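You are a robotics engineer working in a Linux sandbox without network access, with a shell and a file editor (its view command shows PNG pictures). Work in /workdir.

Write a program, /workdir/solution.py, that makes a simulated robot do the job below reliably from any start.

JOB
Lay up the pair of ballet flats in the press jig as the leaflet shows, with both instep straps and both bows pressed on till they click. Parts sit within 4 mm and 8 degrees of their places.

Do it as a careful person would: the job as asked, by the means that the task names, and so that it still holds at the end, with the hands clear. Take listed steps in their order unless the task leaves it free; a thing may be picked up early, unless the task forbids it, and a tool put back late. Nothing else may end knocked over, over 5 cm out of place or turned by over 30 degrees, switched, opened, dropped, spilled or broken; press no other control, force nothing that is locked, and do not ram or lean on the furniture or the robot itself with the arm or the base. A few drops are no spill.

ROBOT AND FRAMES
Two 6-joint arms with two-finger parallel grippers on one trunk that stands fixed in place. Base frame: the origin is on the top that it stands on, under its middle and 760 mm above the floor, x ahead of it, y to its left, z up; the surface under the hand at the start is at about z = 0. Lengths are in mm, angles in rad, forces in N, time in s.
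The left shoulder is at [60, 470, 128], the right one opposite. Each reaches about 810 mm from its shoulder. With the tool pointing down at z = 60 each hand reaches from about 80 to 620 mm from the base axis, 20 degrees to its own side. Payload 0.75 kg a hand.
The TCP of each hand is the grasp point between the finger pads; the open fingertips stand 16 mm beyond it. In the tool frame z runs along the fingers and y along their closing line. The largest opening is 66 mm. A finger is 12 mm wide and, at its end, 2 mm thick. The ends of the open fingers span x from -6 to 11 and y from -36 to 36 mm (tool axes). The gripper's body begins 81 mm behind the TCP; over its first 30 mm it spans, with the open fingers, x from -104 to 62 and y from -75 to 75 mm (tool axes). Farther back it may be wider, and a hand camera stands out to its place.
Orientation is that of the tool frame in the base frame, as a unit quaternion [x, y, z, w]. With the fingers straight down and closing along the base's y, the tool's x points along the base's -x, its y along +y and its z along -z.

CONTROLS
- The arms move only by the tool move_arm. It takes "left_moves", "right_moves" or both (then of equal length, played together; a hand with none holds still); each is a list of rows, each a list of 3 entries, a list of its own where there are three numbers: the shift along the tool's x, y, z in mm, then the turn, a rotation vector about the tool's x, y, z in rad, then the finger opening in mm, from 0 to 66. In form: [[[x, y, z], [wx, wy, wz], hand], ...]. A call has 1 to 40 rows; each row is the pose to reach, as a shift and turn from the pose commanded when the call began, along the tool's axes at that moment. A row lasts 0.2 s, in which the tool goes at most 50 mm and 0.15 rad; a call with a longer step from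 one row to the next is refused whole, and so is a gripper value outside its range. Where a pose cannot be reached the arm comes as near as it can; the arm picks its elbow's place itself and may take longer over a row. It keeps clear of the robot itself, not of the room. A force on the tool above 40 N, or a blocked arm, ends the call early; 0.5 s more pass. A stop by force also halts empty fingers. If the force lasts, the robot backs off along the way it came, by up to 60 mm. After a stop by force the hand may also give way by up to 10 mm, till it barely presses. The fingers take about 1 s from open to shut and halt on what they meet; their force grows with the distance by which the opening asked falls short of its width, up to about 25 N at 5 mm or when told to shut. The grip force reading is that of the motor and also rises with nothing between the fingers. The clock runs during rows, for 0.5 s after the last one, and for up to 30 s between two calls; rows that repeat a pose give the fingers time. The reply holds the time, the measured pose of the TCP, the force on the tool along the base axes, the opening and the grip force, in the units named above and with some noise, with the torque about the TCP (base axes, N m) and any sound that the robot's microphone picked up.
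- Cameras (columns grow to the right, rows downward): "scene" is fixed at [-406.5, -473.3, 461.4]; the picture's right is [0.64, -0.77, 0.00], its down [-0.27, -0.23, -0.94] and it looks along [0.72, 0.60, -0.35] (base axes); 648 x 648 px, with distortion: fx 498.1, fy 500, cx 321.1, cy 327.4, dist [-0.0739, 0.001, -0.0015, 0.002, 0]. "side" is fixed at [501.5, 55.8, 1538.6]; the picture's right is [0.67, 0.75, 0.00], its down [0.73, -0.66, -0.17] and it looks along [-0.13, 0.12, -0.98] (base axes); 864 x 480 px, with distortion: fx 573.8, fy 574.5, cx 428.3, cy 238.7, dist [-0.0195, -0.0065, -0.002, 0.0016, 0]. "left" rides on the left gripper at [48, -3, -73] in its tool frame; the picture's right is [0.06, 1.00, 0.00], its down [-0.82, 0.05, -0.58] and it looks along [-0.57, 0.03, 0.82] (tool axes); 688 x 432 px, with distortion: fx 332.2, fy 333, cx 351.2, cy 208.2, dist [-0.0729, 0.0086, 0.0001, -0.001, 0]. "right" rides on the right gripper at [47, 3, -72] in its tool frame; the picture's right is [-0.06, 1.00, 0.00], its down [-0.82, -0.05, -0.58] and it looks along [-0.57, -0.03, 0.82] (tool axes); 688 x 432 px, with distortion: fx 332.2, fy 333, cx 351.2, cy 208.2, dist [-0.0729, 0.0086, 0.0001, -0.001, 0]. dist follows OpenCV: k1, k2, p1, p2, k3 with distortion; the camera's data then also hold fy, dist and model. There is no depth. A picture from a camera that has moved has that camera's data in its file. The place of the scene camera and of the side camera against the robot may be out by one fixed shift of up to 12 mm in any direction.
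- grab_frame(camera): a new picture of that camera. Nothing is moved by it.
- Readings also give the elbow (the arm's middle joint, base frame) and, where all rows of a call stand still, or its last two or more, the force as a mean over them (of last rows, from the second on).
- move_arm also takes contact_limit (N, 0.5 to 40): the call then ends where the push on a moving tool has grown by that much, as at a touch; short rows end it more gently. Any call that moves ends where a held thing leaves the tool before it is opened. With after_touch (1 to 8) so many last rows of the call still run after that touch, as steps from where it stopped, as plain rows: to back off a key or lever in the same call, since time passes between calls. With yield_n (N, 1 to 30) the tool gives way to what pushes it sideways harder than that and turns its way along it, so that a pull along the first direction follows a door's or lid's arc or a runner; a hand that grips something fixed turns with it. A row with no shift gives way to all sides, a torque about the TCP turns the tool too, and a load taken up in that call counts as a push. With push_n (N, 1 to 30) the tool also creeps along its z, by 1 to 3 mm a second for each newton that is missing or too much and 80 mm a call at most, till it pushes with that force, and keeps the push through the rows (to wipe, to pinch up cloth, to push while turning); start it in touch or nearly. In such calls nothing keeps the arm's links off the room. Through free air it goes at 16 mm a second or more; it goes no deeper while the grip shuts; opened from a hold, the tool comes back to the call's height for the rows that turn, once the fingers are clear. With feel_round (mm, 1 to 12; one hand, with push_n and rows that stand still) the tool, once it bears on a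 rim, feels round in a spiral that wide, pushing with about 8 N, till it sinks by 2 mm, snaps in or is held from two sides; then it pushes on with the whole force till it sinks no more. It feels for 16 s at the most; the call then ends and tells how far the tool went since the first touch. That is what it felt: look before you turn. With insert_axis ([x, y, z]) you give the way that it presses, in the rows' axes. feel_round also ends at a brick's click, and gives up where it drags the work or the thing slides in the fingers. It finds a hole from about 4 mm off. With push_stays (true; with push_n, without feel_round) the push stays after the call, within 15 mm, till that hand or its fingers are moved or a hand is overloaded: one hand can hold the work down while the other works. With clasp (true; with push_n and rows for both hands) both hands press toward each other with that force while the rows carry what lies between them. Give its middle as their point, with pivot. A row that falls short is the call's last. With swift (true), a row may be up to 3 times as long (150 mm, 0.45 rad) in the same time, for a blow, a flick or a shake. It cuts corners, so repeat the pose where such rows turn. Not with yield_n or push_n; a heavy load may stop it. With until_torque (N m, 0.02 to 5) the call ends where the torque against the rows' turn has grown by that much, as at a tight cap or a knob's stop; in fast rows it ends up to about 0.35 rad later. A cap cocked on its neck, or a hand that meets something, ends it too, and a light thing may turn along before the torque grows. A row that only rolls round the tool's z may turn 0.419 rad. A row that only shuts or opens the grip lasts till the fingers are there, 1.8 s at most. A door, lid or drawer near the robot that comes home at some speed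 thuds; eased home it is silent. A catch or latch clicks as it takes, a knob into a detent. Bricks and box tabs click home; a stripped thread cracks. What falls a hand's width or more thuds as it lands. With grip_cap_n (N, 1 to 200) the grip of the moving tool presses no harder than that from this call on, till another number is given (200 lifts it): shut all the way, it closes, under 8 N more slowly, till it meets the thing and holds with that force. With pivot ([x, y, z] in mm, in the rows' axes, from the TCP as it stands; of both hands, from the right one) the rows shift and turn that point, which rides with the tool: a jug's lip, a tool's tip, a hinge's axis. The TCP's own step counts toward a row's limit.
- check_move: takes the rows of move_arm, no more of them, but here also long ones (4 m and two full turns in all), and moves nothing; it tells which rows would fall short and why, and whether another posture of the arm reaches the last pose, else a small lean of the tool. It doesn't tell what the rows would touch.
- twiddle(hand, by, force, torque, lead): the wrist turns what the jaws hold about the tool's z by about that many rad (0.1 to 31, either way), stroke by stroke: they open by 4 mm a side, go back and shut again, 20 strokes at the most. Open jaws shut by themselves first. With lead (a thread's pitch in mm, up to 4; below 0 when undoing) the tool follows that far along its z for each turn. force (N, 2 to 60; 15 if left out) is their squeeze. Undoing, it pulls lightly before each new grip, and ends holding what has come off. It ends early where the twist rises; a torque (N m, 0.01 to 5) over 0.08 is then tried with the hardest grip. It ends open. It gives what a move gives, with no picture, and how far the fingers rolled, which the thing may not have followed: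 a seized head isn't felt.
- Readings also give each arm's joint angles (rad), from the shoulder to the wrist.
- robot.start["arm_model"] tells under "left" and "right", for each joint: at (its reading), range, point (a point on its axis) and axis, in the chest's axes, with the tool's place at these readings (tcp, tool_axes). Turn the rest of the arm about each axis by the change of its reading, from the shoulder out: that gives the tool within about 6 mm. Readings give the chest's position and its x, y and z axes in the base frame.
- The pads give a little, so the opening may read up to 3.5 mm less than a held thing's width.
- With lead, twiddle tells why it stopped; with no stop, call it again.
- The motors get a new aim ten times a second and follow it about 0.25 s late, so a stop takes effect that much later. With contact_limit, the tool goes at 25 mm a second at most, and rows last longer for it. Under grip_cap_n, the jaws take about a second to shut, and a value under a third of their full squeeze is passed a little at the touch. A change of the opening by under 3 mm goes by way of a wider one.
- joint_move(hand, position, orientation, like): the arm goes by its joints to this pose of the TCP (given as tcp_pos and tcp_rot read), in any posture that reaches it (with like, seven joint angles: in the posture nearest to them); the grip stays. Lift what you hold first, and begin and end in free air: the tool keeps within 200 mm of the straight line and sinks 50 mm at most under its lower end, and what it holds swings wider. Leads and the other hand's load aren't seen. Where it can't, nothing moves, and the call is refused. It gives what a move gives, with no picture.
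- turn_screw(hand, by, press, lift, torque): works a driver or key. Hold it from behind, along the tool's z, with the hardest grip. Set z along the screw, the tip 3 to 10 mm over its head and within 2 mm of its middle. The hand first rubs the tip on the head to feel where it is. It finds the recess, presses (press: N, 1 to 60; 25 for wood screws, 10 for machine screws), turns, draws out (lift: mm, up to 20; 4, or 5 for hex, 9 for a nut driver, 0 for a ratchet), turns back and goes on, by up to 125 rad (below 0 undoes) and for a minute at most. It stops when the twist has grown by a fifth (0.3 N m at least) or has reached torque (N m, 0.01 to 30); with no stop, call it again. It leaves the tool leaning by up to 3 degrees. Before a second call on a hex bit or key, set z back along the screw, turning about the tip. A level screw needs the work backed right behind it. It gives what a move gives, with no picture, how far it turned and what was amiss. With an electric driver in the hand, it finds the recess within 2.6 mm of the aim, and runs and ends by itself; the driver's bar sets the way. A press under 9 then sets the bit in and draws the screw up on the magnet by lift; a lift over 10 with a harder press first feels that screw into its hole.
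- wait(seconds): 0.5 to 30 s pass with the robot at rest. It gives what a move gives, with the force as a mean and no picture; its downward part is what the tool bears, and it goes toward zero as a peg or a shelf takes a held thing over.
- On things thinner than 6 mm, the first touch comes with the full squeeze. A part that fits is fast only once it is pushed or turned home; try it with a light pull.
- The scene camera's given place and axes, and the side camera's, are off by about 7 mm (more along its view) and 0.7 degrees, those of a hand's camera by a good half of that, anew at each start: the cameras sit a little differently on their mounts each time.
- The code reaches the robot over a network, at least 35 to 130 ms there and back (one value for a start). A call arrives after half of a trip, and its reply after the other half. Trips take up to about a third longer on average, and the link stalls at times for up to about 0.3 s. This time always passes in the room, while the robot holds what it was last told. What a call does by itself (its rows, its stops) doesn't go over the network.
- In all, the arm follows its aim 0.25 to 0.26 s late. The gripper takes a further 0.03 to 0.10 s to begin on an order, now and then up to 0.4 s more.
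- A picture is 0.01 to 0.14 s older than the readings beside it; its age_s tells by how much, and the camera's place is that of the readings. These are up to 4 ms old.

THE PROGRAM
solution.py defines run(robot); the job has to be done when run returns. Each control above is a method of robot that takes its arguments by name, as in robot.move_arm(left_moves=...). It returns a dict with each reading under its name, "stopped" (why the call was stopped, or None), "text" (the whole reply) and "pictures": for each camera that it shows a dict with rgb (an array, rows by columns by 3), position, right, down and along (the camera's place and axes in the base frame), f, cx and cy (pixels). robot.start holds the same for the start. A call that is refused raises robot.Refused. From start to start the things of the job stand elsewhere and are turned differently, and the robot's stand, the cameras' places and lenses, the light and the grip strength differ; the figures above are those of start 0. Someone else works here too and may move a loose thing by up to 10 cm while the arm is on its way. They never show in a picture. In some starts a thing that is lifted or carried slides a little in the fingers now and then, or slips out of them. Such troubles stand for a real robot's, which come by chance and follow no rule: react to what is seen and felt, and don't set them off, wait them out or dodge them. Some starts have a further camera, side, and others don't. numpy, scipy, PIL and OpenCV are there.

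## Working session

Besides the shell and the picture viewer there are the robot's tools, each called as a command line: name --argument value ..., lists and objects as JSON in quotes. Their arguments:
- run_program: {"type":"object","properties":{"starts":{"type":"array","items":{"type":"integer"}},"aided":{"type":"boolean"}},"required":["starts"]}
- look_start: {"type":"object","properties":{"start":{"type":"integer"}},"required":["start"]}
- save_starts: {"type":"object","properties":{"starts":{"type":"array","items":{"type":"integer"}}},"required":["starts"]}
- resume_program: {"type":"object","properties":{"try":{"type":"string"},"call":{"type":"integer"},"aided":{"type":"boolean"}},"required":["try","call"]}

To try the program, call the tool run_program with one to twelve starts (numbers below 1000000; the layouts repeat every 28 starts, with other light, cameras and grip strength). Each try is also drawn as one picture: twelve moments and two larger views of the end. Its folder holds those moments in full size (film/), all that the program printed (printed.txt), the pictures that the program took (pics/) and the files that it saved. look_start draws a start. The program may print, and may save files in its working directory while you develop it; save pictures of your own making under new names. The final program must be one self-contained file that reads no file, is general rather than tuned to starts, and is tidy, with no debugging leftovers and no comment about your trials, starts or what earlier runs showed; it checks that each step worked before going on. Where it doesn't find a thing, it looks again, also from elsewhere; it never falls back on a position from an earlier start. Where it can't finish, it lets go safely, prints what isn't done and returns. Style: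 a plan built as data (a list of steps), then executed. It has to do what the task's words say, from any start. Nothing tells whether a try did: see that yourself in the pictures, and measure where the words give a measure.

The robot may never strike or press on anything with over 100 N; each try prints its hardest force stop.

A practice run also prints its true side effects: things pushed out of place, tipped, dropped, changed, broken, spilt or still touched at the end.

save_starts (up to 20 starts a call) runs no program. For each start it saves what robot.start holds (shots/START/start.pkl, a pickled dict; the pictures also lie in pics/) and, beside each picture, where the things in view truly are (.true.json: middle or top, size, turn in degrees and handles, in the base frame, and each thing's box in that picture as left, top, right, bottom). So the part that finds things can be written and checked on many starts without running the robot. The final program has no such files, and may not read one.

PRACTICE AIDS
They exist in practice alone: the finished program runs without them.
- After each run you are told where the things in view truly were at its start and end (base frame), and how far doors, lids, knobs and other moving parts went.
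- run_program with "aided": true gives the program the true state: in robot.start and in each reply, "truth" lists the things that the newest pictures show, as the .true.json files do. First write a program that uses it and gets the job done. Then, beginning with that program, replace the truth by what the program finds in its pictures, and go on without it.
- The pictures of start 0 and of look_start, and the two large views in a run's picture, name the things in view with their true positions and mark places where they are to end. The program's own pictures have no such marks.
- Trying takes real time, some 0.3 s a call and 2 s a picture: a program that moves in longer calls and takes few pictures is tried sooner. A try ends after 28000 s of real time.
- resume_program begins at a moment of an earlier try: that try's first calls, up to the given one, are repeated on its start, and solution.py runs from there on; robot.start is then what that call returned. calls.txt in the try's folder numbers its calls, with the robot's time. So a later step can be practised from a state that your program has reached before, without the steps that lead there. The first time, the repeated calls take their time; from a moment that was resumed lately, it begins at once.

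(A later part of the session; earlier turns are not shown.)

```bash
cd /workdir; cat src/a_* src/b_* src/c_*
```

```text
import collections
import contextlib
import functools
import itertools
import re

import cv2
import numpy as np
from scipy.interpolate import CubicSpline
from scipy.ndimage import gaussian_filter, gaussian_filter1d, maximum_filter1d
from scipy.spatial import Delaunay
from scipy.spatial.transform import Rotation


# ---------------------------------------------------------------- poses (4 x 4, mm)

def pose(position=(0, 0, 0), rotation=None):
    T = np.eye(4)
    T[:3, 3] = position
    if rotation is not None:
        T[:3, :3] = rotation
    return T


def rot_y(a):
    c, s = np.cos(a), np.sin(a)
    return np.array([[c, 0, s], [0, 1, 0], [-s, 0, c]])


def rot_z(a):
    c, s = np.cos(a), np.sin(a)
    return np.array([[c, -s, 0], [s, c, 0], [0, 0, 1]])


def flat(x, y, z=0.0, yaw=0.0):
    return pose((x, y, z), rot_z(yaw))


def inv(T):
    return pose(-T[:3, :3].T @ T[:3, 3], T[:3, :3].T)


def carry(T, points):
    return np.asarray(points, float) @ T[:3, :3].T + T[:3, 3]


def step_pose(step):
    """The pose that a shift and a rotation vector stand for."""
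    return pose(step[:3], cv2.Rodrigues(np.array(step[3:6], float))[0])


def pose_step(T):
    return np.r_[T[:3, 3], Rotation.from_matrix(T[:3, :3]).as_rotvec()]


def skew(v):
    return np.array([[0, -v[2], v[1]], [v[2], 0, -v[0]], [-v[1], v[0], 0]])


def adjoint(T):
    """Rewrites a small step in the frame T as a step in T's parent frame."""
    R = T[:3, :3]
    return np.block([[R, skew(T[:3, 3]) @ R], [np.zeros((3, 3)), R]])


def heading(T):
    return np.arctan2(T[1, 0], T[0, 0])


def lean(T):
    return np.arccos(np.clip(T[2, 2], -1, 1))


def gap(A, B):
    """How far apart two poses lie in plan."""
    return np.linalg.norm(A[:2, 3] - B[:2, 3])


def wrap(a):
    return (a + np.pi) % (2 * np.pi) - np.pi


def unit(v):
    return v / np.maximum(np.linalg.norm(v, axis=-1, keepdims=True), 1e-9)


# ---------------------------------------------------------------- materials

# Red and blue against green with their spread, and the brightness against the bench with its spread; all logarithms.
MATERIALS = {
    "bench": (0.00, 0.00, 0.10, 0.00, 0.40),
    "plate": (-0.01, 0.05, 0.10, -0.20, 0.30),
    "rubber": (-0.06, 0.08, 0.10, -0.60, 0.20),
    "finger": (0.02, 0.04, 0.12, -1.60, 0.40),
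    "paper": (0.03, 0.01, 0.10, 0.15, 0.30),
    "print": (0.02, 0.02, 0.14, -0.30, 0.30),
    "heel": (0.38, -0.27, 0.11, -0.90, 0.35),
    "sole": (0.20, -0.31, 0.09, -0.20, 0.40),
    "pocket": (0.21, -0.32, 0.11, -0.55, 0.40),
    "wood": (0.22, -0.30, 0.09, -0.30, 0.40),
    "steel": (-0.03, 0.05, 0.13, -0.50, 0.25),
    "cushion": (-0.45, -0.22, 0.12, -0.25, 0.40),
    "insole": (0.075, -0.10, 0.07, 0.12, 0.30),
    "window": (0.22, -0.29, 0.16, -0.50, 0.40),
    "gel": (-0.73, 0.41, 0.18, -0.30, 0.40),
    "pink": (0.74, 0.20, 0.16, -0.55, 0.55),
    "lining": (0.21, -0.12, 0.16, -0.80, 0.40),
    "piping": (0.16, 0.03, 0.14, 0.15, 0.30),
    "gold": (0.26, -0.80, 0.22, -0.65, 0.60),
    "ribbon": (0.02, 0.01, 0.08, 0.15, 0.15),
}
MATERIAL_NUMBER = {name: number for number, name in enumerate(MATERIALS)}
MATERIAL_TABLE = np.array(list(MATERIALS.values()))


# ---------------------------------------------------------------- meshes

class Mesh:
    """Triangles of one material (and another on their backs), with the edges between them."""

    def __init__(self, points, faces, material, back=None, marks=True):
        self.points, self.faces = np.asarray(points, float), np.asarray(faces)
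        self.material, self.back, self.marks = material, back or material, marks
        shared = {}
        for index, (a, b, c) in enumerate(self.faces):
            for i, j, third in ((a, b, c), (b, c, a), (c, a, b)):
                shared.setdefault((min(i, j), max(i, j)), []).append((index, third))
        self.edges = np.array(list(shared))
        self.edge_faces = np.array([[s[0][0], s[-1][0]] for s in shared.values()])
        self.edge_third = np.array([s[0][1] for s in shared.values()])


def ring(outline, z):
    return np.c_[outline, np.broadcast_to(z, len(outline))]


def loft(rings, material, caps=(True, True), closed=True, **options):
    """The surface through a row of rings that run anticlockwise, from the bottom up."""
    n, points, faces = len(rings[0]), list(np.vstack(rings)), []
    for k in range(len(rings) - 1):
        for i in range(n if closed else n - 1):
            a, b = k * n + i, k * n + (i + 1) % n
            faces += [(a, b, b + n), (a, b + n, a + n)]
    for wanted, k, order in zip(caps, (0, len(rings) - 1), (-1, 1)):
        if wanted:
            points.append(rings[k].mean(0))
            faces += [(k * n + i, k * n + (i + 1) % n, len(points) - 1)[::order] for i in range(n)]
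    return Mesh(points, faces, material, **options)


def grown(outline, by):
    along = unit(unit(np.roll(outline, -1, 0) - outline) + unit(outline - np.roll(outline, 1, 0)))
    return outline + by * np.c_[along[:, 1], -along[:, 0]]


def outset(outline, steps):
    """Rings that follow an outline, each by so much farther out and at its height."""
    return [ring(grown(outline, by), z) for by, z in steps]


def slab(outline, bottom, top, material, bevel=0.0, **options):
    return loft(outset(outline, [(0, bottom), (0, top - bevel)] + [(-bevel, top)] * bool(bevel)), material, **options)


def patch(outline, z, material):
    """A flat patch that stands for the shaded mouth of a pocket or hole."""
    return loft([ring(outline, z + 0.05)], material, caps=(False, True))


def pierced(outline, z, holes, material):
    """A flat face with holes in it."""
    holes = [np.linspace(hole, np.roll(hole, -1, 0), 3, endpoint=False, axis=1).reshape(-1, 2) for hole in holes]
    points = np.vstack([outline] + holes)
    faces = Delaunay(points).simplices
    within = [[cv2.pointPolygonTest(np.float32(shape), centre, False) > 0 for centre in points[faces].mean(1).tolist()]
              for shape in [outline] + holes]
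    return Mesh(ring(points, z), faces[np.sum(within, 0) == 1], material, marks=False)


def rounded(length, width, radius, x=0.0, y=0.0, steps=3):
    corners = []
    for k, (sx, sy) in enumerate(((1, 1), (-1, 1), (-1, -1), (1, -1))):
        a = (k + np.linspace(0, 1, steps)) * np.pi / 2
        corners.append(np.c_[x + sx * (length / 2 - radius) + radius * np.cos(a),
                             y + sy * (width / 2 - radius) + radius * np.sin(a)])
    return np.vstack(corners)


def circle(radius, x=0.0, y=0.0, steps=12):
    a = np.arange(steps) * 2 * np.pi / steps
    return np.c_[x + radius * np.cos(a), y + radius * np.sin(a)]


def d_shape(length, width, radius, x=0.0, y=0.0):
    """A heel's outline: square in front, half round behind."""
    a = np.linspace(np.pi / 2, 3 * np.pi / 2, 17)
    back = np.c_[x - length / 2 + width / 2 * (1 + np.cos(a)), y + width / 2 * np.sin(a)]
    box = rounded(length, width, radius, x, y, 4)
    return np.vstack([box[:4], back, box[-4:]])


def smooth(knots, between=3):
    knots = np.asarray(knots, float)
    curve = CubicSpline(np.arange(len(knots) + 1), np.vstack([knots, knots[:1]]), bc_type="periodic")
    return curve(np.arange(len(knots) * between) / between)


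def mirrored(mesh):
    return Mesh(mesh.points * [1, -1, 1], mesh.faces[:, ::-1], mesh.material, mesh.back, mesh.marks)


# ---------------------------------------------------------------- the things of the job
# Each in its own frame: x towards the toe, y to the left, z up from its underside; handed ones for the left foot.

LAST = [(94.7, -7.4), (93.5, 2.5), (85.0, 14.1), (70.7, 23.3), (55.4, 28.7), (38.3, 31.3), (19.8, 29.9), (-5.5, 25.5),
        (-39.5, 22.9), (-69.2, 22.2), (-88.4, 15.9), (-94.9, 0.0), (-88.4, -15.8), (-68.7, -21.8), (-39.7, -20.4),
        (-15.9, -19.8), (5.8, -23.4), (25.6, -29.1), (45.3, -32.1), (63.5, -29.7), (79.1, -24.6), (90.7, -16.1)]
UPPER_BULGE = [(94.4, -7.4, 21.0), (92.4, 2.0, 21.9), (83.6, 12.5, 23.4), (69.4, 20.7, 24.7), (54.6, 25.6, 25.8),
               (38.0, 28.7, 26.3), (20.1, 27.4, 25.4), (-4.9, 23.3, 24.1), (-39.9, 21.4, 24.5), (-69.8, 21.6, 26.7),
               (-86.2, 17.4, 28.2), (-95.4, 0.0, 28.5), (-86.4, -17.3, 28.0), (-69.9, -21.5, 26.0), (-40.0, -20.2, 23.3),
               (-14.9, -20.1, 22.3), (5.2, -23.7, 22.6), (25.2, -29.0, 23.1), (46.1, -31.7, 23.0), (63.4, -29.2, 22.5),
               (79.1, -24.3, 21.7), (90.7, -15.9, 20.9)]
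TOPLINE = [(38.6, -1.0, 28.6), (37.7, 3.9, 28.5), (34.2, 10.0, 28.0), (27.9, 14.9, 27.4), (20.2, 17.7, 27.2),
           (10.0, 19.6, 27.6), (-4.0, 20.0, 28.9), (-19.9, 19.3, 30.8), (-44.8, 18.9, 34.6), (-70.7, 18.8, 40.0),
           (-86.7, 15.3, 43.0), (-95.0, -0.2, 44.0), (-86.6, -15.1, 43.2), (-70.9, -19.1, 39.5), (-45.2, -18.2, 34.2),
           (-25.2, -17.1, 31.2), (-8.1, -17.8, 29.5), (5.8, -18.7, 29.5), (17.8, -18.8, 28.8), (27.6, -16.3, 28.7),
           (34.0, -11.8, 28.5), (37.9, -5.8, 28.5)]
LEAFLET_LEAN = 0.53
LEAFLET_SHOES = [(-128, 48), (-108, 78), (-118, 68), (-94, 37), (-74, 68), (-84, 57), (85, 73), (116, 73), (44, 160), (69, 152)]
INSOLE_ON_TRAY = np.array([-5.0, -37.0])
NEST = np.array([-3.4, 52.0])
PLATE_TOP, RIM_TOP, PAD_TOP, TRAY_TOP, PEDESTAL_TOP = 9.9, 14.7, 17.2, 5.1, 15.0
POCKET_FLOOR, SOLE_FLOOR, SOLE_TOP, INSOLE_TOP, LEDGE_TOP, STUD_TOP = 3.0, 6.4, 13.3, 2.4, 18.7, 31.5
HEEL_X, SHANK_X, CUSHION_X, GEL_X = -73.4, -18.9, 41.2, -67.5
LEDGES, STUD = (-11.9, 1.6), (51.1, -2.3)


def jig_meshes():
    meshes = [slab(rounded(226.5, 198.0, 1, -1.9, steps=2), 0, PLATE_TOP, "plate", 0.4)]
    for y in (NEST[1], -NEST[1]):
        inner = d_shape(51.6, 47.8, 4.1, HEEL_X, y)
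        rim = outset(inner, ((4.3, PLATE_TOP), (4.2, RIM_TOP), (1.3, RIM_TOP), (0, PLATE_TOP)))
        meshes += [slab(rounded(123.6, 55.1, 1.5, 25.4, y, 2), PLATE_TOP, PAD_TOP, "rubber", 0.4),
                   loft(rim, "rubber", caps=(False, False))]
    return meshes


def tray_meshes():
    pedestals = ((19, 16, -75.5, 43), (28, 22, -13.5, 43), (36, 8, 59, 43), (8, 32, -55, -37), (8, 32, 42, -37))
    return [slab(rounded(189.6, 134.6, 0.5, steps=2), 0, TRAY_TOP, "wood")] + [
        slab(rounded(length, width, 0.2, x, y, 2), TRAY_TOP, PEDESTAL_TOP - 0.2, "wood", marks=False)
        for length, width, x, y in pedestals]


def sole_meshes():
    last, inside = smooth(LAST), 0.3
    wall = outset(last, ((3.3, 0), (3.3, 2), (3.6, SOLE_TOP - 1), (2.9, SOLE_TOP), (2.4, SOLE_TOP), (inside, SOLE_FLOOR)))
    pockets = [circle(3.7, -78.9, steps=8), circle(3.7, -60.9, steps=8), rounded(55.9, 13.5, 1.4, SHANK_X, -0.2, 2),
               rounded(44.1, 36.0, 3.7, CUSHION_X, -0.4)]
    return [loft(wall, "sole", caps=(True, False)), pierced(grown(last, inside), SOLE_FLOOR, pockets, "sole")] + [
        loft(outset(outline, ((-0.2, POCKET_FLOOR), (0, SOLE_FLOOR))), "pocket", caps=(True, False)) for outline in pockets]


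def insole_meshes():
    return [slab(smooth(LAST), 0, INSOLE_TOP, "insole"), patch(rounded(30.8, 24.8, 4.4, GEL_X), INSOLE_TOP, "window")]


def upper_meshes():
    last, bulge, top = smooth(LAST), smooth(UPPER_BULGE), smooth(TOPLINE)
    foot, hem = outset(last, ((-0.2, 0), (-2.0, 0)))
    skin = [(1 - s) ** 2 * foot + 2 * s * (1 - s) * bulge + s * s * top for s in np.linspace(0, 1, 6)]
    tube = [(0.9 * np.cos(a), top[:, 2] + 1.5 * np.sin(a)) for a in np.linspace(-0.5, 1.5, 7) * np.pi]
    pin = outset(circle(2.0, *STUD), ((0, STUD_TOP), (0, STUD_TOP + 2.1), (-1, STUD_TOP + 3.2)))
    return [loft(skin, "pink", caps=(False, False), back="lining"), loft([hem, foot], "lining", caps=(False, False)),
            loft(outset(top[:, :2], tube), "piping", caps=(False, False)), loft(pin, "gold"),
            slab(circle(5.4, *STUD, 16), 28.9, STUD_TOP, "gold", 0.4)] + [
        slab(rounded(13.5, 7, 0.5, LEDGES[0], LEDGES[1] + y * 24.9, 2), 15.6, LEDGE_TOP, "gold", 0.2) for y in (1, -1)]


def strap_meshes():
    half = np.array([(27.2, 0), (27.3, 5.0), (27.4, 10.4), (26.8, 14.6), (24.9, 18.9), (21.8, 22.5), (17.3, 25.6), (12.1, 27.9),
                     (6.1, 29.2)])
    outer = np.vstack([half, [(0, 29.7)], half[::-1] * [-1, 1]])
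    inner = outer + 2.5 * unit(np.gradient(outer, axis=0))[:, ::-1] * [-1, 1]
    x = 5.9
    cuts = np.array([[[x, *i], [x, *o], [-x, *o], [-x, *i]] for o, i in zip(outer, inner)])
    return [loft(cuts, "pink", closed=False), loft(cuts[:, [3, 0]], "insole", (False, False), closed=False, marks=False)]


def bow_meshes():
    half = np.array([(3.0, 5.1), (8.8, 15.1), (7.8, 17.8)])
    plan = np.vstack([half, [(0, 18.8)], half[::-1] * [-1, 1]])
    wing = loft(outset(plan, ((-1.1, 0), (0, 1.3), (0, 7.0), (-1.9, 9.2))), "ribbon")
    knot = outset(circle(5.3, steps=16), ((-0.5, 0), (0, 1), (0, 7.6), (-1.0, 8.9), (-1.9, 9.8)))
    return [wing, mirrored(wing), loft(knot, "gold")]


def on_leaflet(points):
    """Points of the sheet, given to the right of its middle and up from its foot, in the easel's frame."""
    right, up = np.asarray(points, float).T
    return np.c_[up * np.sin(LEAFLET_LEAN), -right, up * np.cos(LEAFLET_LEAN)]


def leaflet_meshes():
    def sheet(corners, material, forward):
        return Mesh(on_leaflet(corners) - [forward, 0, 0], [(0, 1, 2), (0, 2, 3)], material)

    return [sheet([(-210, 6), (210, 6), (210, 303), (-210, 303)], "paper", 0),
            sheet([(70.5, 18), (130.5, 18), (130.5, 86), (70.5, 86)], "print", 0.1),
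            sheet([(-150, 41), (-87, 19), (-52, 73), (-115, 93)], "print", 0.1)]


BUILDERS = {
    "jig": jig_meshes,
    "leaflet": leaflet_meshes,
    "tray": tray_meshes,
    "heel": lambda: [slab(d_shape(49.9, 46.0, 3.3), 0, 7.4, "heel", 0.3)],
    "sole": sole_meshes,
    "shank": lambda: [slab(rounded(54.0, 11.4, 0.5, steps=2), 0, 1.2, "steel")],
    "cushion": lambda: [slab(rounded(41.5, 33.7, 3.6, steps=4), 0, 3.8, "cushion", 0.6)],
    "insole": insole_meshes,
    "gel": lambda: [slab(rounded(29.0, 23.1, 5.0, steps=4), 0, 5.6, "gel", 0.8)],
    "upper": upper_meshes,
    "strap": strap_meshes,
    "bow": bow_meshes,
}
HANDED = ("sole", "insole", "upper")
SAME_TURNED_ROUND = ("shank", "cushion", "gel", "strap", "bow")
# Turns (degrees about x and y) that bring a part onto the other faces on which it may lie after a fall; and the turns
# that are tried when it is sought, which include leaning and leave out what looks the same.
ON_SIDE, ON_END, UPSIDE_DOWN = ((90, 0), (-90, 0)), ((0, 90), (0, -90)), (0, 180)
FACES = {"heel": (*ON_SIDE, *ON_END, UPSIDE_DOWN), "sole": (*ON_SIDE, UPSIDE_DOWN), "shank": (UPSIDE_DOWN,),
         "cushion": (*ON_SIDE, *ON_END), "insole": (UPSIDE_DOWN,), "gel": (*ON_SIDE, *ON_END), "upper": (*ON_SIDE, UPSIDE_DOWN),
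         "strap": (*ON_END, UPSIDE_DOWN), "bow": (*ON_END, UPSIDE_DOWN)}
SOUGHT = {kind: ((33, 0), (-33, 0), (62, 0), (-62, 0), *FACES[kind]) for kind in HANDED}
SOUGHT.update(heel=((45, 0), (-45, 0), (0, 45), (0, -45), ON_SIDE[0], *ON_END), shank=((35, 0), (0, 35)),
              strap=((42, 0), (0, 45), ON_END[0], UPSIDE_DOWN), bow=((35, 0), ON_END[0]))
SOUGHT.update(dict.fromkeys(("cushion", "gel"), ((45, 0), (0, 45), ON_SIDE[0], ON_END[0])))
# Half the length and breadth of the patch in which a part's top has pins or a rib, while its underside is plain.
RELIEF = {"heel": (15, 6), "shank": (23, 2.5)}


def resting(points, turn):
    """The pose that gives these points such a turn, and then sets them on the ground over the origin."""
    R = Rotation.from_rotvec([*turn, 0], degrees=True).as_matrix()
    turned = points @ R.T
    return pose(-np.r_[(turned.min(0) + turned.max(0))[:2] / 2, turned[:, 2].min()], R)


def lie_of(kind, side, topple):
    """A part's own frame within the level frame that it is given when it has toppled."""
    return resting(points_of(kind, side), topple) if topple else np.eye(4)


@functools.lru_cache(None)
def meshes_of(kind, side=1, topple=()):
    if topple:
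        T = lie_of(kind, side, topple)
        return [Mesh(carry(T, mesh.points), mesh.faces, mesh.material, mesh.back, mesh.marks) for mesh in meshes_of(kind, side)]
    return BUILDERS[kind]() if side > 0 else [mirrored(mesh) for mesh in meshes_of(kind)]


@functools.lru_cache(None)
def points_of(kind, side=1, topple=()):
    return np.vstack([mesh.points for mesh in meshes_of(kind, side, topple)])
```

```bash
cd /workdir; cat src/e_* src/f_*
```

```text
# ---------------------------------------------------------------- pictures and their edges

# The outline of the finger on the tool's +y side as its camera sees it, with the gripper shut, and what it hides.
FINGER_OUTLINE = np.array([(-25.9, 6.65, -50), (-2.04, -0.13, 15.23), (7.99, 0.17, 16.18), (16.46, 22.22, -29)])
FINGER_COVER = (np.vstack([(-29.6, 7.7, -60), FINGER_OUTLINE[1:], (-26, 60, -50)]),
                np.array([(24.7, 5, -45.3), (24.7, 120, -45.3), (-26, 120, -56), (-26, 6, -56)]))


def finger_points(points, opening):
    points = points + [0, opening / 2, 0]
    return points, points * [1, -1, 1]


def given_pose(data):
    axes = Rotation.from_matrix(np.array([data["right"], data["down"], data["along"]]).T)
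    return pose(data["position"], axes.as_matrix())


class Picture:
    """A hand camera's picture, balanced so that the bench is a plain grey."""

    def __init__(self, data, cast=None):
        self.matrix = np.array([[data["f"], 0, data["cx"]], [0, data.get("fy", data["f"]), data["cy"]], [0, 0, 1]])
        self.dist = np.array(data.get("dist", np.zeros(5)), float)
        self.focal = data["f"]
        self.size = np.array(data["rgb"].shape[1::-1])
        self.bench = self.bench_colour(data["rgb"])
        cast = self.bench if cast is None else cast
        self.rgb = np.asarray(data["rgb"], np.float32) * np.float32(cast.mean() / cast)
        self.clear = np.ones(self.rgb.shape[:2], np.uint8)

    @staticmethod
    def bench_colour(rgb):
        pixels = rgb[:rgb.shape[0] * 2 // 3:4, ::4].reshape(-1, 3).astype(float)
        plain = (np.abs(tint(pixels)) < 0.22).all(1) & (pixels.min(1) > 70) & (pixels.max(1) < 250)
        return np.median(pixels[plain], 0) if plain.sum() > 50 else np.full(3, 150.0)

    def hide_fingers(self, mount, opening):
        for corners in FINGER_COVER:
            border = np.linspace(corners, np.roll(corners, -1, 0), 12, axis=1).reshape(-1, 3)
            for points in finger_points(border, opening):
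                cv2.fillPoly(self.clear, [self.pixels(carry(inv(mount), points)).round().astype(np.int32)], 0)
        self.clear = cv2.erode(self.clear, np.ones((7, 7)), borderValue=0)

    def pixels(self, points):
        """Where points, given in the camera's frame, show."""
        depth = np.maximum(points[..., 2], 1e-3)
        x, y = np.clip(points[..., 0] / depth, -1.6, 1.6), np.clip(points[..., 1] / depth, -1.6, 1.6)
        k1, k2, p1, p2, k3 = self.dist.tolist()
        (fx, _, cx), (_, fy, cy), _ = self.matrix.tolist()
        r2 = x * x + y * y
        radial = 1 + r2 * (k1 + r2 * (k2 + r2 * k3)) + 2 * (p1 * y + p2 * x)
        return np.stack([(x * radial + p2 * r2) * fx + cx, (y * radial + p1 * r2) * fy + cy], -1)

    def rays(self, pixels):
        xy = cv2.undistortPoints(np.asarray(pixels, float).reshape(-1, 1, 2), self.matrix, self.dist)[:, 0]
        return np.c_[xy, np.ones(len(xy))]

    def sample(self, layer, points, method=cv2.INTER_NEAREST):
        """The values of a layer of the picture at these points; 0 outside of it."""
        shape = points.shape[:-1]
        if not points.size:
            return np.zeros(shape + layer.shape[2:], layer.dtype)
        uv = self.pixels(points).astype(np.float32).reshape(shape[0], -1, 2)
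        return cv2.remap(layer, uv, None, method).reshape(shape + layer.shape[2:])

    def shows(self, points):
        return self.sample(self.clear, points) > 0

    def colours(self, points):
        return self.sample(self.rgb, points, cv2.INTER_LINEAR)

    def layer(self, material):
        """From 0 to 1: how much each pixel looks like the material."""
        number, rgb = MATERIAL_NUMBER[material], cv2.blur(self.rgb, (2, 2))
        levels = np.linspace(-1.5, 1.5, 301)
        table = np.float32(likeness(np.stack(np.meshgrid(levels, levels), -1), number, 0.45))
        alike = cv2.remap(table, (tint(rgb) + 1.5) * 100, None, cv2.INTER_NEAREST)
        brightness, slack = MATERIALS[material][3:]
        off = (np.log((rgb[..., 0] + rgb[..., 1] + rgb[..., 2] + 24) / float(self.bench.sum() + 24)) - brightness) / slack
        return np.minimum(1.6 * alike * np.exp(-0.125 * (off * off) ** 2), 1) * self.clear

    def oddness(self):
        """From 0 to 1: how much each pixel stands out from what lies round it."""
        rgb = np.uint8(np.clip(cv2.blur(self.rgb, (2, 2)) + 8, 0, 255))
        return np.minimum(np.abs(np.log(np.float32(rgb) / cv2.medianBlur(rgb, 61))).max(2) / 0.22, 1)


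def tint(rgb):
    """Red and blue against green, as logarithms: nearly the same in light and shade."""
    return np.log((rgb[..., ::2] + 8) / (rgb[..., 1:2] + 8))


def likeness(tints, materials, slack=1.0):
    """From 0 to 1: how well tints fit the materials with these numbers."""
    centre, spread = MATERIAL_TABLE[materials, :2], slack * MATERIAL_TABLE[materials, 2:3]
    hue = unit(centre)
    off = tints - centre
    along = (off * hue).sum(-1, keepdims=True)
    looser = spread + 0.3 * slack * np.linalg.norm(centre, axis=-1, keepdims=True)
    return np.exp(-0.5 * ((((off - along * hue) / spread) ** 2).sum(-1) + ((along / looser) ** 2)[..., 0]))


def cast_rays(pieces, rays):
    """The depth and the material that each ray meets first among meshes, each given with its points in view."""
    depth, material = np.full(len(rays), np.inf), np.full(len(rays), MATERIAL_NUMBER["bench"])
    for mesh, points in pieces:
        xy = points[:, :2] / np.maximum(points[:, 2:], 1e-3)
        near = np.flatnonzero(((rays[:, :2] >= xy.min(0)) & (rays[:, :2] <= xy.max(0))).all(1))
        if not len(near):
            continue
        a, b, c = points[mesh.faces].transpose(1, 0, 2)
        sides = np.stack([np.cross(a, b), np.cross(b, c), np.cross(c, a)])
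        volume = (sides[0] * c).sum(1)
        shares = np.float32(rays[near]) @ np.float32(sides * np.sign(volume)[:, None]).transpose(0, 2, 1)
        ray, face = np.nonzero(shares.min(0) > 0)
        reach = np.abs(volume[face]) / shares[:, ray, face].sum(0)
        order = np.argsort(-reach)
        order = order[reach[order] < depth[near[ray[order]]]]
        depth[near[ray[order]]] = reach[order]
        material[near[ray[order]]] = np.where(volume[face[order]] < 0, MATERIAL_NUMBER[mesh.material], MATERIAL_NUMBER[mesh.back])
    return depth, material


def pieces_of(meshes, T):
    return [(mesh, carry(T, mesh.points)) for mesh in meshes]


class Marks:
    """Points on a thing's outlines, in its own frame, with the materials inside and outside of each."""

    def __init__(self, points, tangents, inner, outer):
        self.points, self.tangents, self.inner, self.outer = points, tangents, inner, outer

    @classmethod
    def in_sight(cls, picture, meshes, T, others, most=260):
        """The marks of meshes at the pose T in the camera's frame that neither they nor the other pieces hide."""
        own, rows = pieces_of(meshes, T), []
        for mesh, points in (piece for piece in own if piece[0].marks):
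            a, b, c = points[mesh.faces].transpose(1, 0, 2)
            facing = ((np.cross(a, b) * c).sum(1) < 0)[mesh.edge_faces]
            outline = (facing[:, 0] != facing[:, 1]) | (mesh.edge_faces[:, 0] == mesh.edge_faces[:, 1])
            edges = outline & (points[mesh.edges][..., 2] > 10).all(1)
            rows.append(points[np.c_[mesh.edges, mesh.edge_third][edges]])
        start, end, third = np.vstack(rows).transpose(1, 0, 2)
        lengths = np.linalg.norm(end / end[:, 2:] - start / start[:, 2:], axis=1) * picture.focal
        total = np.r_[0, np.cumsum(np.minimum(lengths, 600))]
        stations = np.arange(1.0, total[-1], np.clip(total[-1] / most, 2.5, 8))
        k = np.searchsorted(total, stations, side="right") - 1
        points = start[k] + ((stations - total[k]) / np.diff(total)[k])[:, None] * (end - start)[k]
        shown = picture.shows(points)
        points, k = points[shown], k[shown]
        tangents = unit(end - start)[k]
        tangents *= np.where((np.cross(points, tangents) * third[k]).sum(1) > 0, -1, 1)[:, None]
        rays, normals = rays_and_normals(points, tangents)
        depth, material = cast_rays(own + others, np.vstack([rays + normals * k / picture.focal for k in (-0.05, -1.5, 1.5)]))
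        depth, material = depth.reshape(3, -1), material.reshape(3, -1)
        keep = (depth[0] > points[:, 2] - 2.0) & (material[1] != material[2])
        keep &= np.isin(material[1], [MATERIAL_NUMBER[mesh.material] for mesh in meshes])
        keep &= (material[2] != MATERIAL_NUMBER["lining"]) | (material[1] != MATERIAL_NUMBER["pink"])
        return cls(carry(inv(T), points[keep]), tangents[keep] @ T[:3, :3], material[1, keep], material[2, keep])

    @classmethod
    def of_fingers(cls, opening):
        shares = (np.linspace(0.1, 0.97, 30), np.linspace(0.15, 0.85, 8), np.linspace(0.03, 0.75, 24))
        sides = np.diff(FINGER_OUTLINE, axis=0)
        points = np.vstack([corner + share[:, None] * side for corner, side, share in zip(FINGER_OUTLINE, sides, shares)])
        tangents = np.repeat(unit(sides), [len(share) for share in shares], axis=0)
        count = 2 * len(points)
        return cls(np.vstack(finger_points(points, opening)), np.vstack([-tangents, tangents * [1, -1, 1]]),
                   np.full(count, MATERIAL_NUMBER["finger"]), np.full(count, MATERIAL_NUMBER["bench"]))

    def slopes(self, picture, T):
        """By how many pixels each mark moves outwards for a step of the thing in its own frame."""
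        points = carry(T, self.points)
        _, normals = rays_and_normals(points, self.tangents @ T[:3, :3].T)
        pull = np.c_[normals[:, :2], -(normals * points).sum(1) / points[:, 2]] * picture.focal / points[:, 2:] @ T[:3, :3]
        return np.c_[pull, np.cross(self.points, pull)]

    def strengths(self, picture, T, reach):
        """How much each pixel across the marks looks like their edge, and where exactly such an edge would lie."""
        rays, normals = rays_and_normals(carry(T, self.points), self.tangents @ T[:3, :3].T)
        along = np.c_[-normals[:, 1], normals[:, 0], normals[:, 2]] / picture.focal
        line = rays[:, None] + normals[:, None] * np.arange(-reach - 3, reach + 4)[None, :, None] / picture.focal
        profile = sum(picture.colours(line + along[:, None] * k) for k in (-1.2, 0, 1.2)) / 3
        slope = (profile[:, 2:] - profile[:, :-2]) / 2
        size, tints = np.linalg.norm(slope, axis=2), tint(profile)
        own, distinct = likeness(tints, self.inner[:, None]), 1 - likeness(MATERIAL_TABLE[self.outer, :2], self.inner)[:, None]
        fit = (0.15 + own[:, 1:-5]) * (0.5 + likeness(tints[:, 5:-1], self.outer[:, None])) / 1.72
        fit *= 1 - 0.85 * distinct ** 2 * own[:, 6:]
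        brighter = (MATERIAL_TABLE[self.outer, 3] - MATERIAL_TABLE[self.inner, 3])[:, None]
        fit *= np.where((np.abs(brighter) > 0.33) & (slope[:, 2:-2].sum(2) * brighter < 0), 0.15 + 0.7 * distinct ** 4, 1.0)
        low, middle, high = size[:, 1:-3], size[:, 2:-2], size[:, 3:-1]
        fit *= (middle >= low) & (middle > high) & (middle > 2.5) & picture.shows(line[:, 3:-3])
        offsets = np.arange(-reach, reach + 1) + 0.5 * (low - high) / np.minimum(low - 2 * middle + high, -1e-6)
        return np.minimum(fit * middle / (middle + 12) / 0.35, 1.5), offsets

    def edges(self, picture, T, reach):
        """For each mark how many pixels outwards its likeliest edge lies, and a weight from 0 to 1."""
        strength, offsets = self.strengths(picture, T, reach)
        best = (strength * np.exp(-0.5 * (np.arange(-reach, reach + 1) / (0.8 * reach)) ** 2)).argmax(1)
        index = np.arange(len(best))
        weight = np.minimum(strength[index, best], 1)
        return np.where(weight > 0, offsets[index, best], 0), weight


def rays_and_normals(points, tangents):
    return points / points[:, 2:], np.c_[unit(np.cross(points, tangents)[:, :2]), np.zeros(len(points))]


def settle_on_edges(slopes, offsets, weights, prior, before, softness):
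    """The step that lays marks on their edges, given the step already taken from a prior; and the marks' weights."""
    step = np.zeros(6)
    for _ in range(4):
        robust = weights / (1 + ((offsets - slopes @ step) / softness) ** 2) ** 2
        step = np.linalg.solve(slopes.T @ (slopes * robust[:, None]) + prior, slopes.T @ (robust * offsets) - prior @ before)
        softness = max(0.8 * softness, 1.0)
    return step, robust


def fit_mount(views, mount):
    """Where the camera truly sits in the tool's frame, from pictures of the fingers at several openings."""
    prior, found = np.diag(np.repeat([5.0, 0.012], 3) ** -2.0), []
    for shift in itertools.product((-9, -4.5, 0, 4.5, 9), repeat=3):
        T = inv(mount) @ pose(shift)
        for reach, trust in ((24, 20), (12, 4), (6, 0.2), (3, 0.2), (3, 0.2)):
            parts = [(marks.slopes(picture, T), *marks.edges(picture, T, reach)) for picture, marks in views]
            slopes, offsets, weights = (np.concatenate(part) for part in zip(*parts))
            step, robust = settle_on_edges(slopes, offsets, weights, trust * prior, pose_step(mount @ T), reach)
            T = T @ step_pose(step)
        found.append((robust.mean(), inv(T)))
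    return max(found, key=lambda entry: entry[0])[1]


class Fit:
    """A thing's pose in a picture, found by its edges near an expected pose that has the given covariance."""

    def __init__(self, picture, meshes, expected, covariance, others, dice):
        self.pose, self.quality, self.weakest, self.count = expected, 0.0, 0.0, 0
        prior = np.linalg.inv(covariance)
        marks = Marks.in_sight(picture, meshes, expected, others)
        if len(marks.points) < 12:
            return
        slopes = marks.slopes(picture, expected)
        doubt = np.sqrt(np.percentile(((slopes @ covariance) * slopes).sum(1), 90))
        if doubt > 1.0:
            self.pose = expected @ step_pose(self.search(picture, marks, slopes, covariance, doubt, dice))
        for reach, anew in ((4, doubt > 1.0), (3, doubt > 4.0), (2, False)):
            if anew:
                marks = Marks.in_sight(picture, meshes, self.pose, others)
                if len(marks.points) < 12:
                    return
            slopes, (offsets, weights) = marks.slopes(picture, self.pose), marks.edges(picture, self.pose, reach)
            step, robust = settle_on_edges(slopes, offsets, weights, prior, pose_step(inv(expected) @ self.pose), 0.6 * reach)
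            self.pose = self.pose @ step_pose(step)
        left = offsets - slopes @ step
        self.marks, self.count = marks, len(left)
        slack = np.hypot(0.85, 0.18 * picture.focal / carry(self.pose, marks.points)[:, 2])
        shown = np.minimum(weights / 0.4, 1) * np.exp(-0.5 * (left / slack) ** 2)
        facing = (unit(slopes[:, :2]) @ circle(1, steps=12).T) ** 6
        self.quality = shown.mean()
        self.weakest = ((shown @ facing + 0.5 * self.quality) / (facing.sum(0) + 0.5)).min()
        self.information = slopes.T @ (slopes * robust[:, None])
        self.pull = slopes.T @ (robust * left)

    def search(self, picture, marks, slopes, covariance, doubt, dice):
        """The best of many steps, drawn ever closer round the best ones so far."""
        reach = int(min(3 * doubt + 3, 60))
        strength = np.float32(marks.strengths(picture, self.pose, reach)[0])
        every = max(len(slopes) // 120, 1)
        strength, scaled = strength[::every], slopes[::every] @ np.linalg.cholesky(covariance)
        rows, best, blur = np.arange(len(scaled)), np.zeros((1, 6)), max(doubt / 3, 1.0)
        for turn in range(4 + int(np.log2(blur) * 2)):
            layer = gaussian_filter1d(maximum_filter1d(strength, 2 * int(blur / 2) + 1, axis=1), blur, axis=1, mode="constant")
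            layer /= np.percentile(layer.max(1), 75) + 1e-6
            shape = np.linalg.inv(np.eye(6) + (turn > 0) * scaled.T @ scaled / len(scaled) / blur ** 2 / 2)
            tries = best[dice.integers(len(best), size=900)] + dice.normal(size=(900, 6)) @ np.linalg.cholesky(shape).T
            tries[:len(best)], tries[-1] = best, 0
            place = np.clip(np.rint(tries @ scaled.T).astype(int) + reach, 0, 2 * reach)
            score = layer[rows, place].mean(1) - 0.004 * (tries ** 2).sum(1)
            best, blur = tries[np.argsort(-score)[:max(40 >> turn, 6)]], max(0.65 * blur, 0.8)
        return np.linalg.cholesky(covariance) @ best[0]


# ---------------------------------------------------------------- what is known of the arms and the things

def spread(across, up, tilt, turn):
    return np.array([across, across, up, tilt, tilt, turn])


SLID, SEATED, SHIFTED = spread(2.5, 1.5, 0.04, 0.04), spread(0.8, 0.4, 0.01, 0.015), spread(7, 1, 0.02, 0.15)
SWUNG = np.array([6, 2, 5, 0.04, 0.15, 0.06])
# An arm's errors: its joints' zeros, its stand, its flange, and a part that wanders with the posture.
ARM_SPREAD = np.r_[0.04, 0.015, 0.015, 0.045, 0.04, 0.05, spread(6, 6, 0.006, 0.006), spread(0.6, 0.6, 0.004, 0.004),
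                   spread(0.4, 0.4, 0.002, 0.002)]
ARM_SLOT = {hand: slice(24 * k, 24 * k + 24) for k, hand in enumerate(HANDS)}


class Thing:
    """A rigid thing with its pose: in the base frame, or in the tool's frame of the hand that holds it."""

    def __init__(self, kind, side, T, topple=()):
        self.kind, self.side, self.pose, self.topple = kind, side, T, topple
        self.holder, self.finder, self.failures = None, None, 0
        self.quality = self.weakest = 0.0
        self.covered = self.handled = self.relayed = self.strayed = False

    @property
    def meshes(self):
        return meshes_of(self.kind, self.side, self.topple)

    @property
    def points(self):
        return points_of(self.kind, self.side, self.topple)

    @property
    def size(self):
        return np.ptp(self.points, axis=0)

    @property
    def middle(self):
        return carry(self.pose, (0, 0, self.size[2] / 2))

    def on_nearest_face(self):
        """The same thing in the same pose, but counted as lying on the face that is nearest to being its lowest."""
        own = self.pose @ lie_of(self.kind, self.side, self.topple)
        return min((Thing(self.kind, self.side, own @ inv(lie_of(self.kind, self.side, topple)), topple)
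                    for topple in ((), *FACES.get(self.kind, ()))), key=lambda thing: lean(thing.pose))


class World:
    """One Kalman filter over the errors of both arms and the poses of all things."""

    def __init__(self):
        self.clicked, self.popped, self.failed_holds = False, False, []
        self.wipe()

    def wipe(self):
        self.errors = {hand: np.zeros(24) for hand in HANDS}
        self.mounts, self.postures, self.things, self.lost = {}, {}, [], {}
        self.covariance = np.diag(np.tile(ARM_SPREAD, 2) ** 2)

    @contextlib.contextmanager
    def supposing(self):
        """What is added or taken in within this block is undone after it."""
        things, covariance = list(self.things), self.covariance.copy()
        errors, poses = {hand: self.errors[hand].copy() for hand in HANDS}, [thing.pose for thing in things]
        postures = dict(self.postures)
        yield
        self.things, self.covariance, self.errors, self.postures = things, covariance, errors, postures
        for thing, T in zip(things, poses):
            thing.pose = T

    def all_of(self, kind):
        return [thing for thing in self.things if thing.kind == kind]

    def start_anew(self, hand):
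        """Forgets the things that only this arm knows, and keeps its errors as a good guess only."""
        for thing in [thing for thing in self.things if thing.finder == hand]:
            self.forget(thing)
        slot = ARM_SLOT[hand]
        self.covariance[slot, slot] = 2 * self.covariance[slot, slot] + 0.01 * np.diag(ARM_SPREAD ** 2)

    def stand_and_flange(self, hand):
        errors, at = self.errors[hand], pose(shoulder(hand))
        return at @ step_pose(errors[6:12]) @ inv(at), step_pose(errors[12:18] + errors[18:])

    def tool(self, hand, q):
        """Where the tool truly is at these joint readings."""
        stand, flange = self.stand_and_flange(hand)
        return stand @ forward(hand, q + self.errors[hand][:6]) @ flange

    def joints(self, hand, T):
        """The joint readings at which the tool truly is at T; None where there are none."""
        stand, flange = self.stand_and_flange(hand)
        q = inverse(hand, inv(stand) @ T @ inv(flange))
        return None if q is None else q - self.errors[hand][:6]

    def slot(self, thing):
        first = 48 + 6 * self.things.index(thing)
        return slice(first, first + 6)

    def add(self, hand, q, thing, doubt):
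        """Adds a thing that this hand's camera has shown, so that its place in plan is as unsure as the hand's."""
        self.things.append(thing)
        self.covariance = np.pad(self.covariance, (0, 6))
        slopes = adjoint(inv(thing.pose) @ self.tool(hand, q)) @ self.tool_slopes(hand, q)
        slopes[2:5] = 0
        self.change_frame(thing, thing.pose, slopes, None)
        self.loosen(thing, doubt)

    def forget(self, thing):
        slot = self.slot(thing)
        self.covariance = np.delete(np.delete(self.covariance, slot, 0), slot, 1)
        self.things.remove(thing)

    def lose(self, thing, around):
        """Drops a thing from the map, to be searched for round this place."""
        self.lost[thing.kind] = around
        self.forget(thing)

    def loosen(self, thing, doubt):
        self.covariance[self.slot(thing), self.slot(thing)] += np.diag(doubt ** 2)

    def wander(self, hand, q):
        """In a new posture, part of what the last pictures told about the tool's place no longer holds."""
        keep, self.postures[hand] = np.exp(-1.5 * np.linalg.norm(q - self.postures.get(hand, q))), q
        slot = slice(ARM_SLOT[hand].stop - 6, ARM_SLOT[hand].stop)
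        self.errors[hand][18:] *= keep
        self.covariance[slot] *= keep
        self.covariance[:, slot] *= keep
        self.covariance[slot, slot] += np.diag(ARM_SPREAD[18:] ** 2 * (1 - keep ** 2))

    def tool_slopes(self, hand, q):
        slopes = np.zeros((6, len(self.covariance)))
        slopes[:, ARM_SLOT[hand]] = np.hstack([jacobian(hand, q + self.errors[hand][:6]),
                                               adjoint(inv(self.tool(hand, q)) @ pose(shoulder(hand))), np.eye(6), np.eye(6)])
        return slopes

    def in_tool(self, hand, q, thing):
        """A thing's pose in the tool's frame, and how its step there hangs on the filter's state."""
        T = thing.pose if thing.holder else inv(self.tool(hand, q)) @ thing.pose
        slopes = np.zeros((6, len(self.covariance))) if thing.holder else -adjoint(inv(T)) @ self.tool_slopes(hand, q)
        slopes[:, self.slot(thing)] += np.eye(6)
        return T, slopes

    def change_frame(self, thing, T, slopes, holder):
        change = np.eye(len(self.covariance))
        change[self.slot(thing)] = slopes
        self.covariance = change @ self.covariance @ change.T
        thing.pose, thing.holder = T, holder

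    def take(self, hand, q, thing):
        self.change_frame(thing, *self.in_tool(hand, q, thing), hand)

    def leave(self, hand, q, thing):
        slopes = adjoint(inv(thing.pose)) @ self.tool_slopes(hand, q)
        slopes[:, self.slot(thing)] += np.eye(6)
        self.change_frame(thing, self.tool(hand, q) @ thing.pose, slopes, None)

    def seat(self, thing, base, place, doubt):
        """Puts a thing at this place in the frame of another."""
        slopes = np.zeros((6, len(self.covariance)))
        slopes[:, self.slot(base)] = adjoint(inv(place))
        self.change_frame(thing, base.pose @ place, slopes, None)
        self.loosen(thing, doubt)

    def turn_over(self, thing):
        """Takes a thing as lying upside down within the same outline."""
        self.seat(thing, thing, flat(0, 0, 0, np.pi), SEATED)
        thing.topple = UPSIDE_DOWN

    def update(self, slopes, information, pull):
        """Takes in a measurement of slopes @ state, given as its information matrix and that times its innovation."""
        linked = self.covariance @ slopes.T
        gain = linked @ np.linalg.inv(np.eye(len(pull)) + information @ slopes @ linked)
        state = gain @ pull
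        self.covariance -= gain @ information @ linked.T
        self.covariance = (self.covariance + self.covariance.T) / 2
        for hand in HANDS:
            self.errors[hand] += state[ARM_SLOT[hand]]
        for thing, step in zip(self.things, state[48:].reshape(-1, 6)):
            thing.pose = thing.pose @ step_pose(step)

    def pin(self, thing, T, doubt):
        """Takes in that a thing's pose is T."""
        slopes = np.zeros((6, len(self.covariance)))
        slopes[:, self.slot(thing)] = np.eye(6)
        self.update(slopes, np.diag(doubt ** -2.0), pose_step(inv(thing.pose) @ T) / doubt ** 2)

    def tie(self, thing, base, place, doubt):
        """Takes in that a thing lies at this place in the frame of another, unless that is too great a surprise."""
        now = inv(base.pose) @ thing.pose
        slopes = np.zeros((6, len(self.covariance)))
        slopes[:, self.slot(thing)], slopes[:, self.slot(base)] = np.eye(6), -adjoint(inv(now))
        step = pose_step(inv(now) @ place)
        if step @ np.linalg.solve(slopes @ self.covariance @ slopes.T + np.diag(doubt ** 2), step) > 40:
            return False
        self.update(slopes, np.diag(doubt ** -2.0), step / doubt ** 2)
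        return True
```

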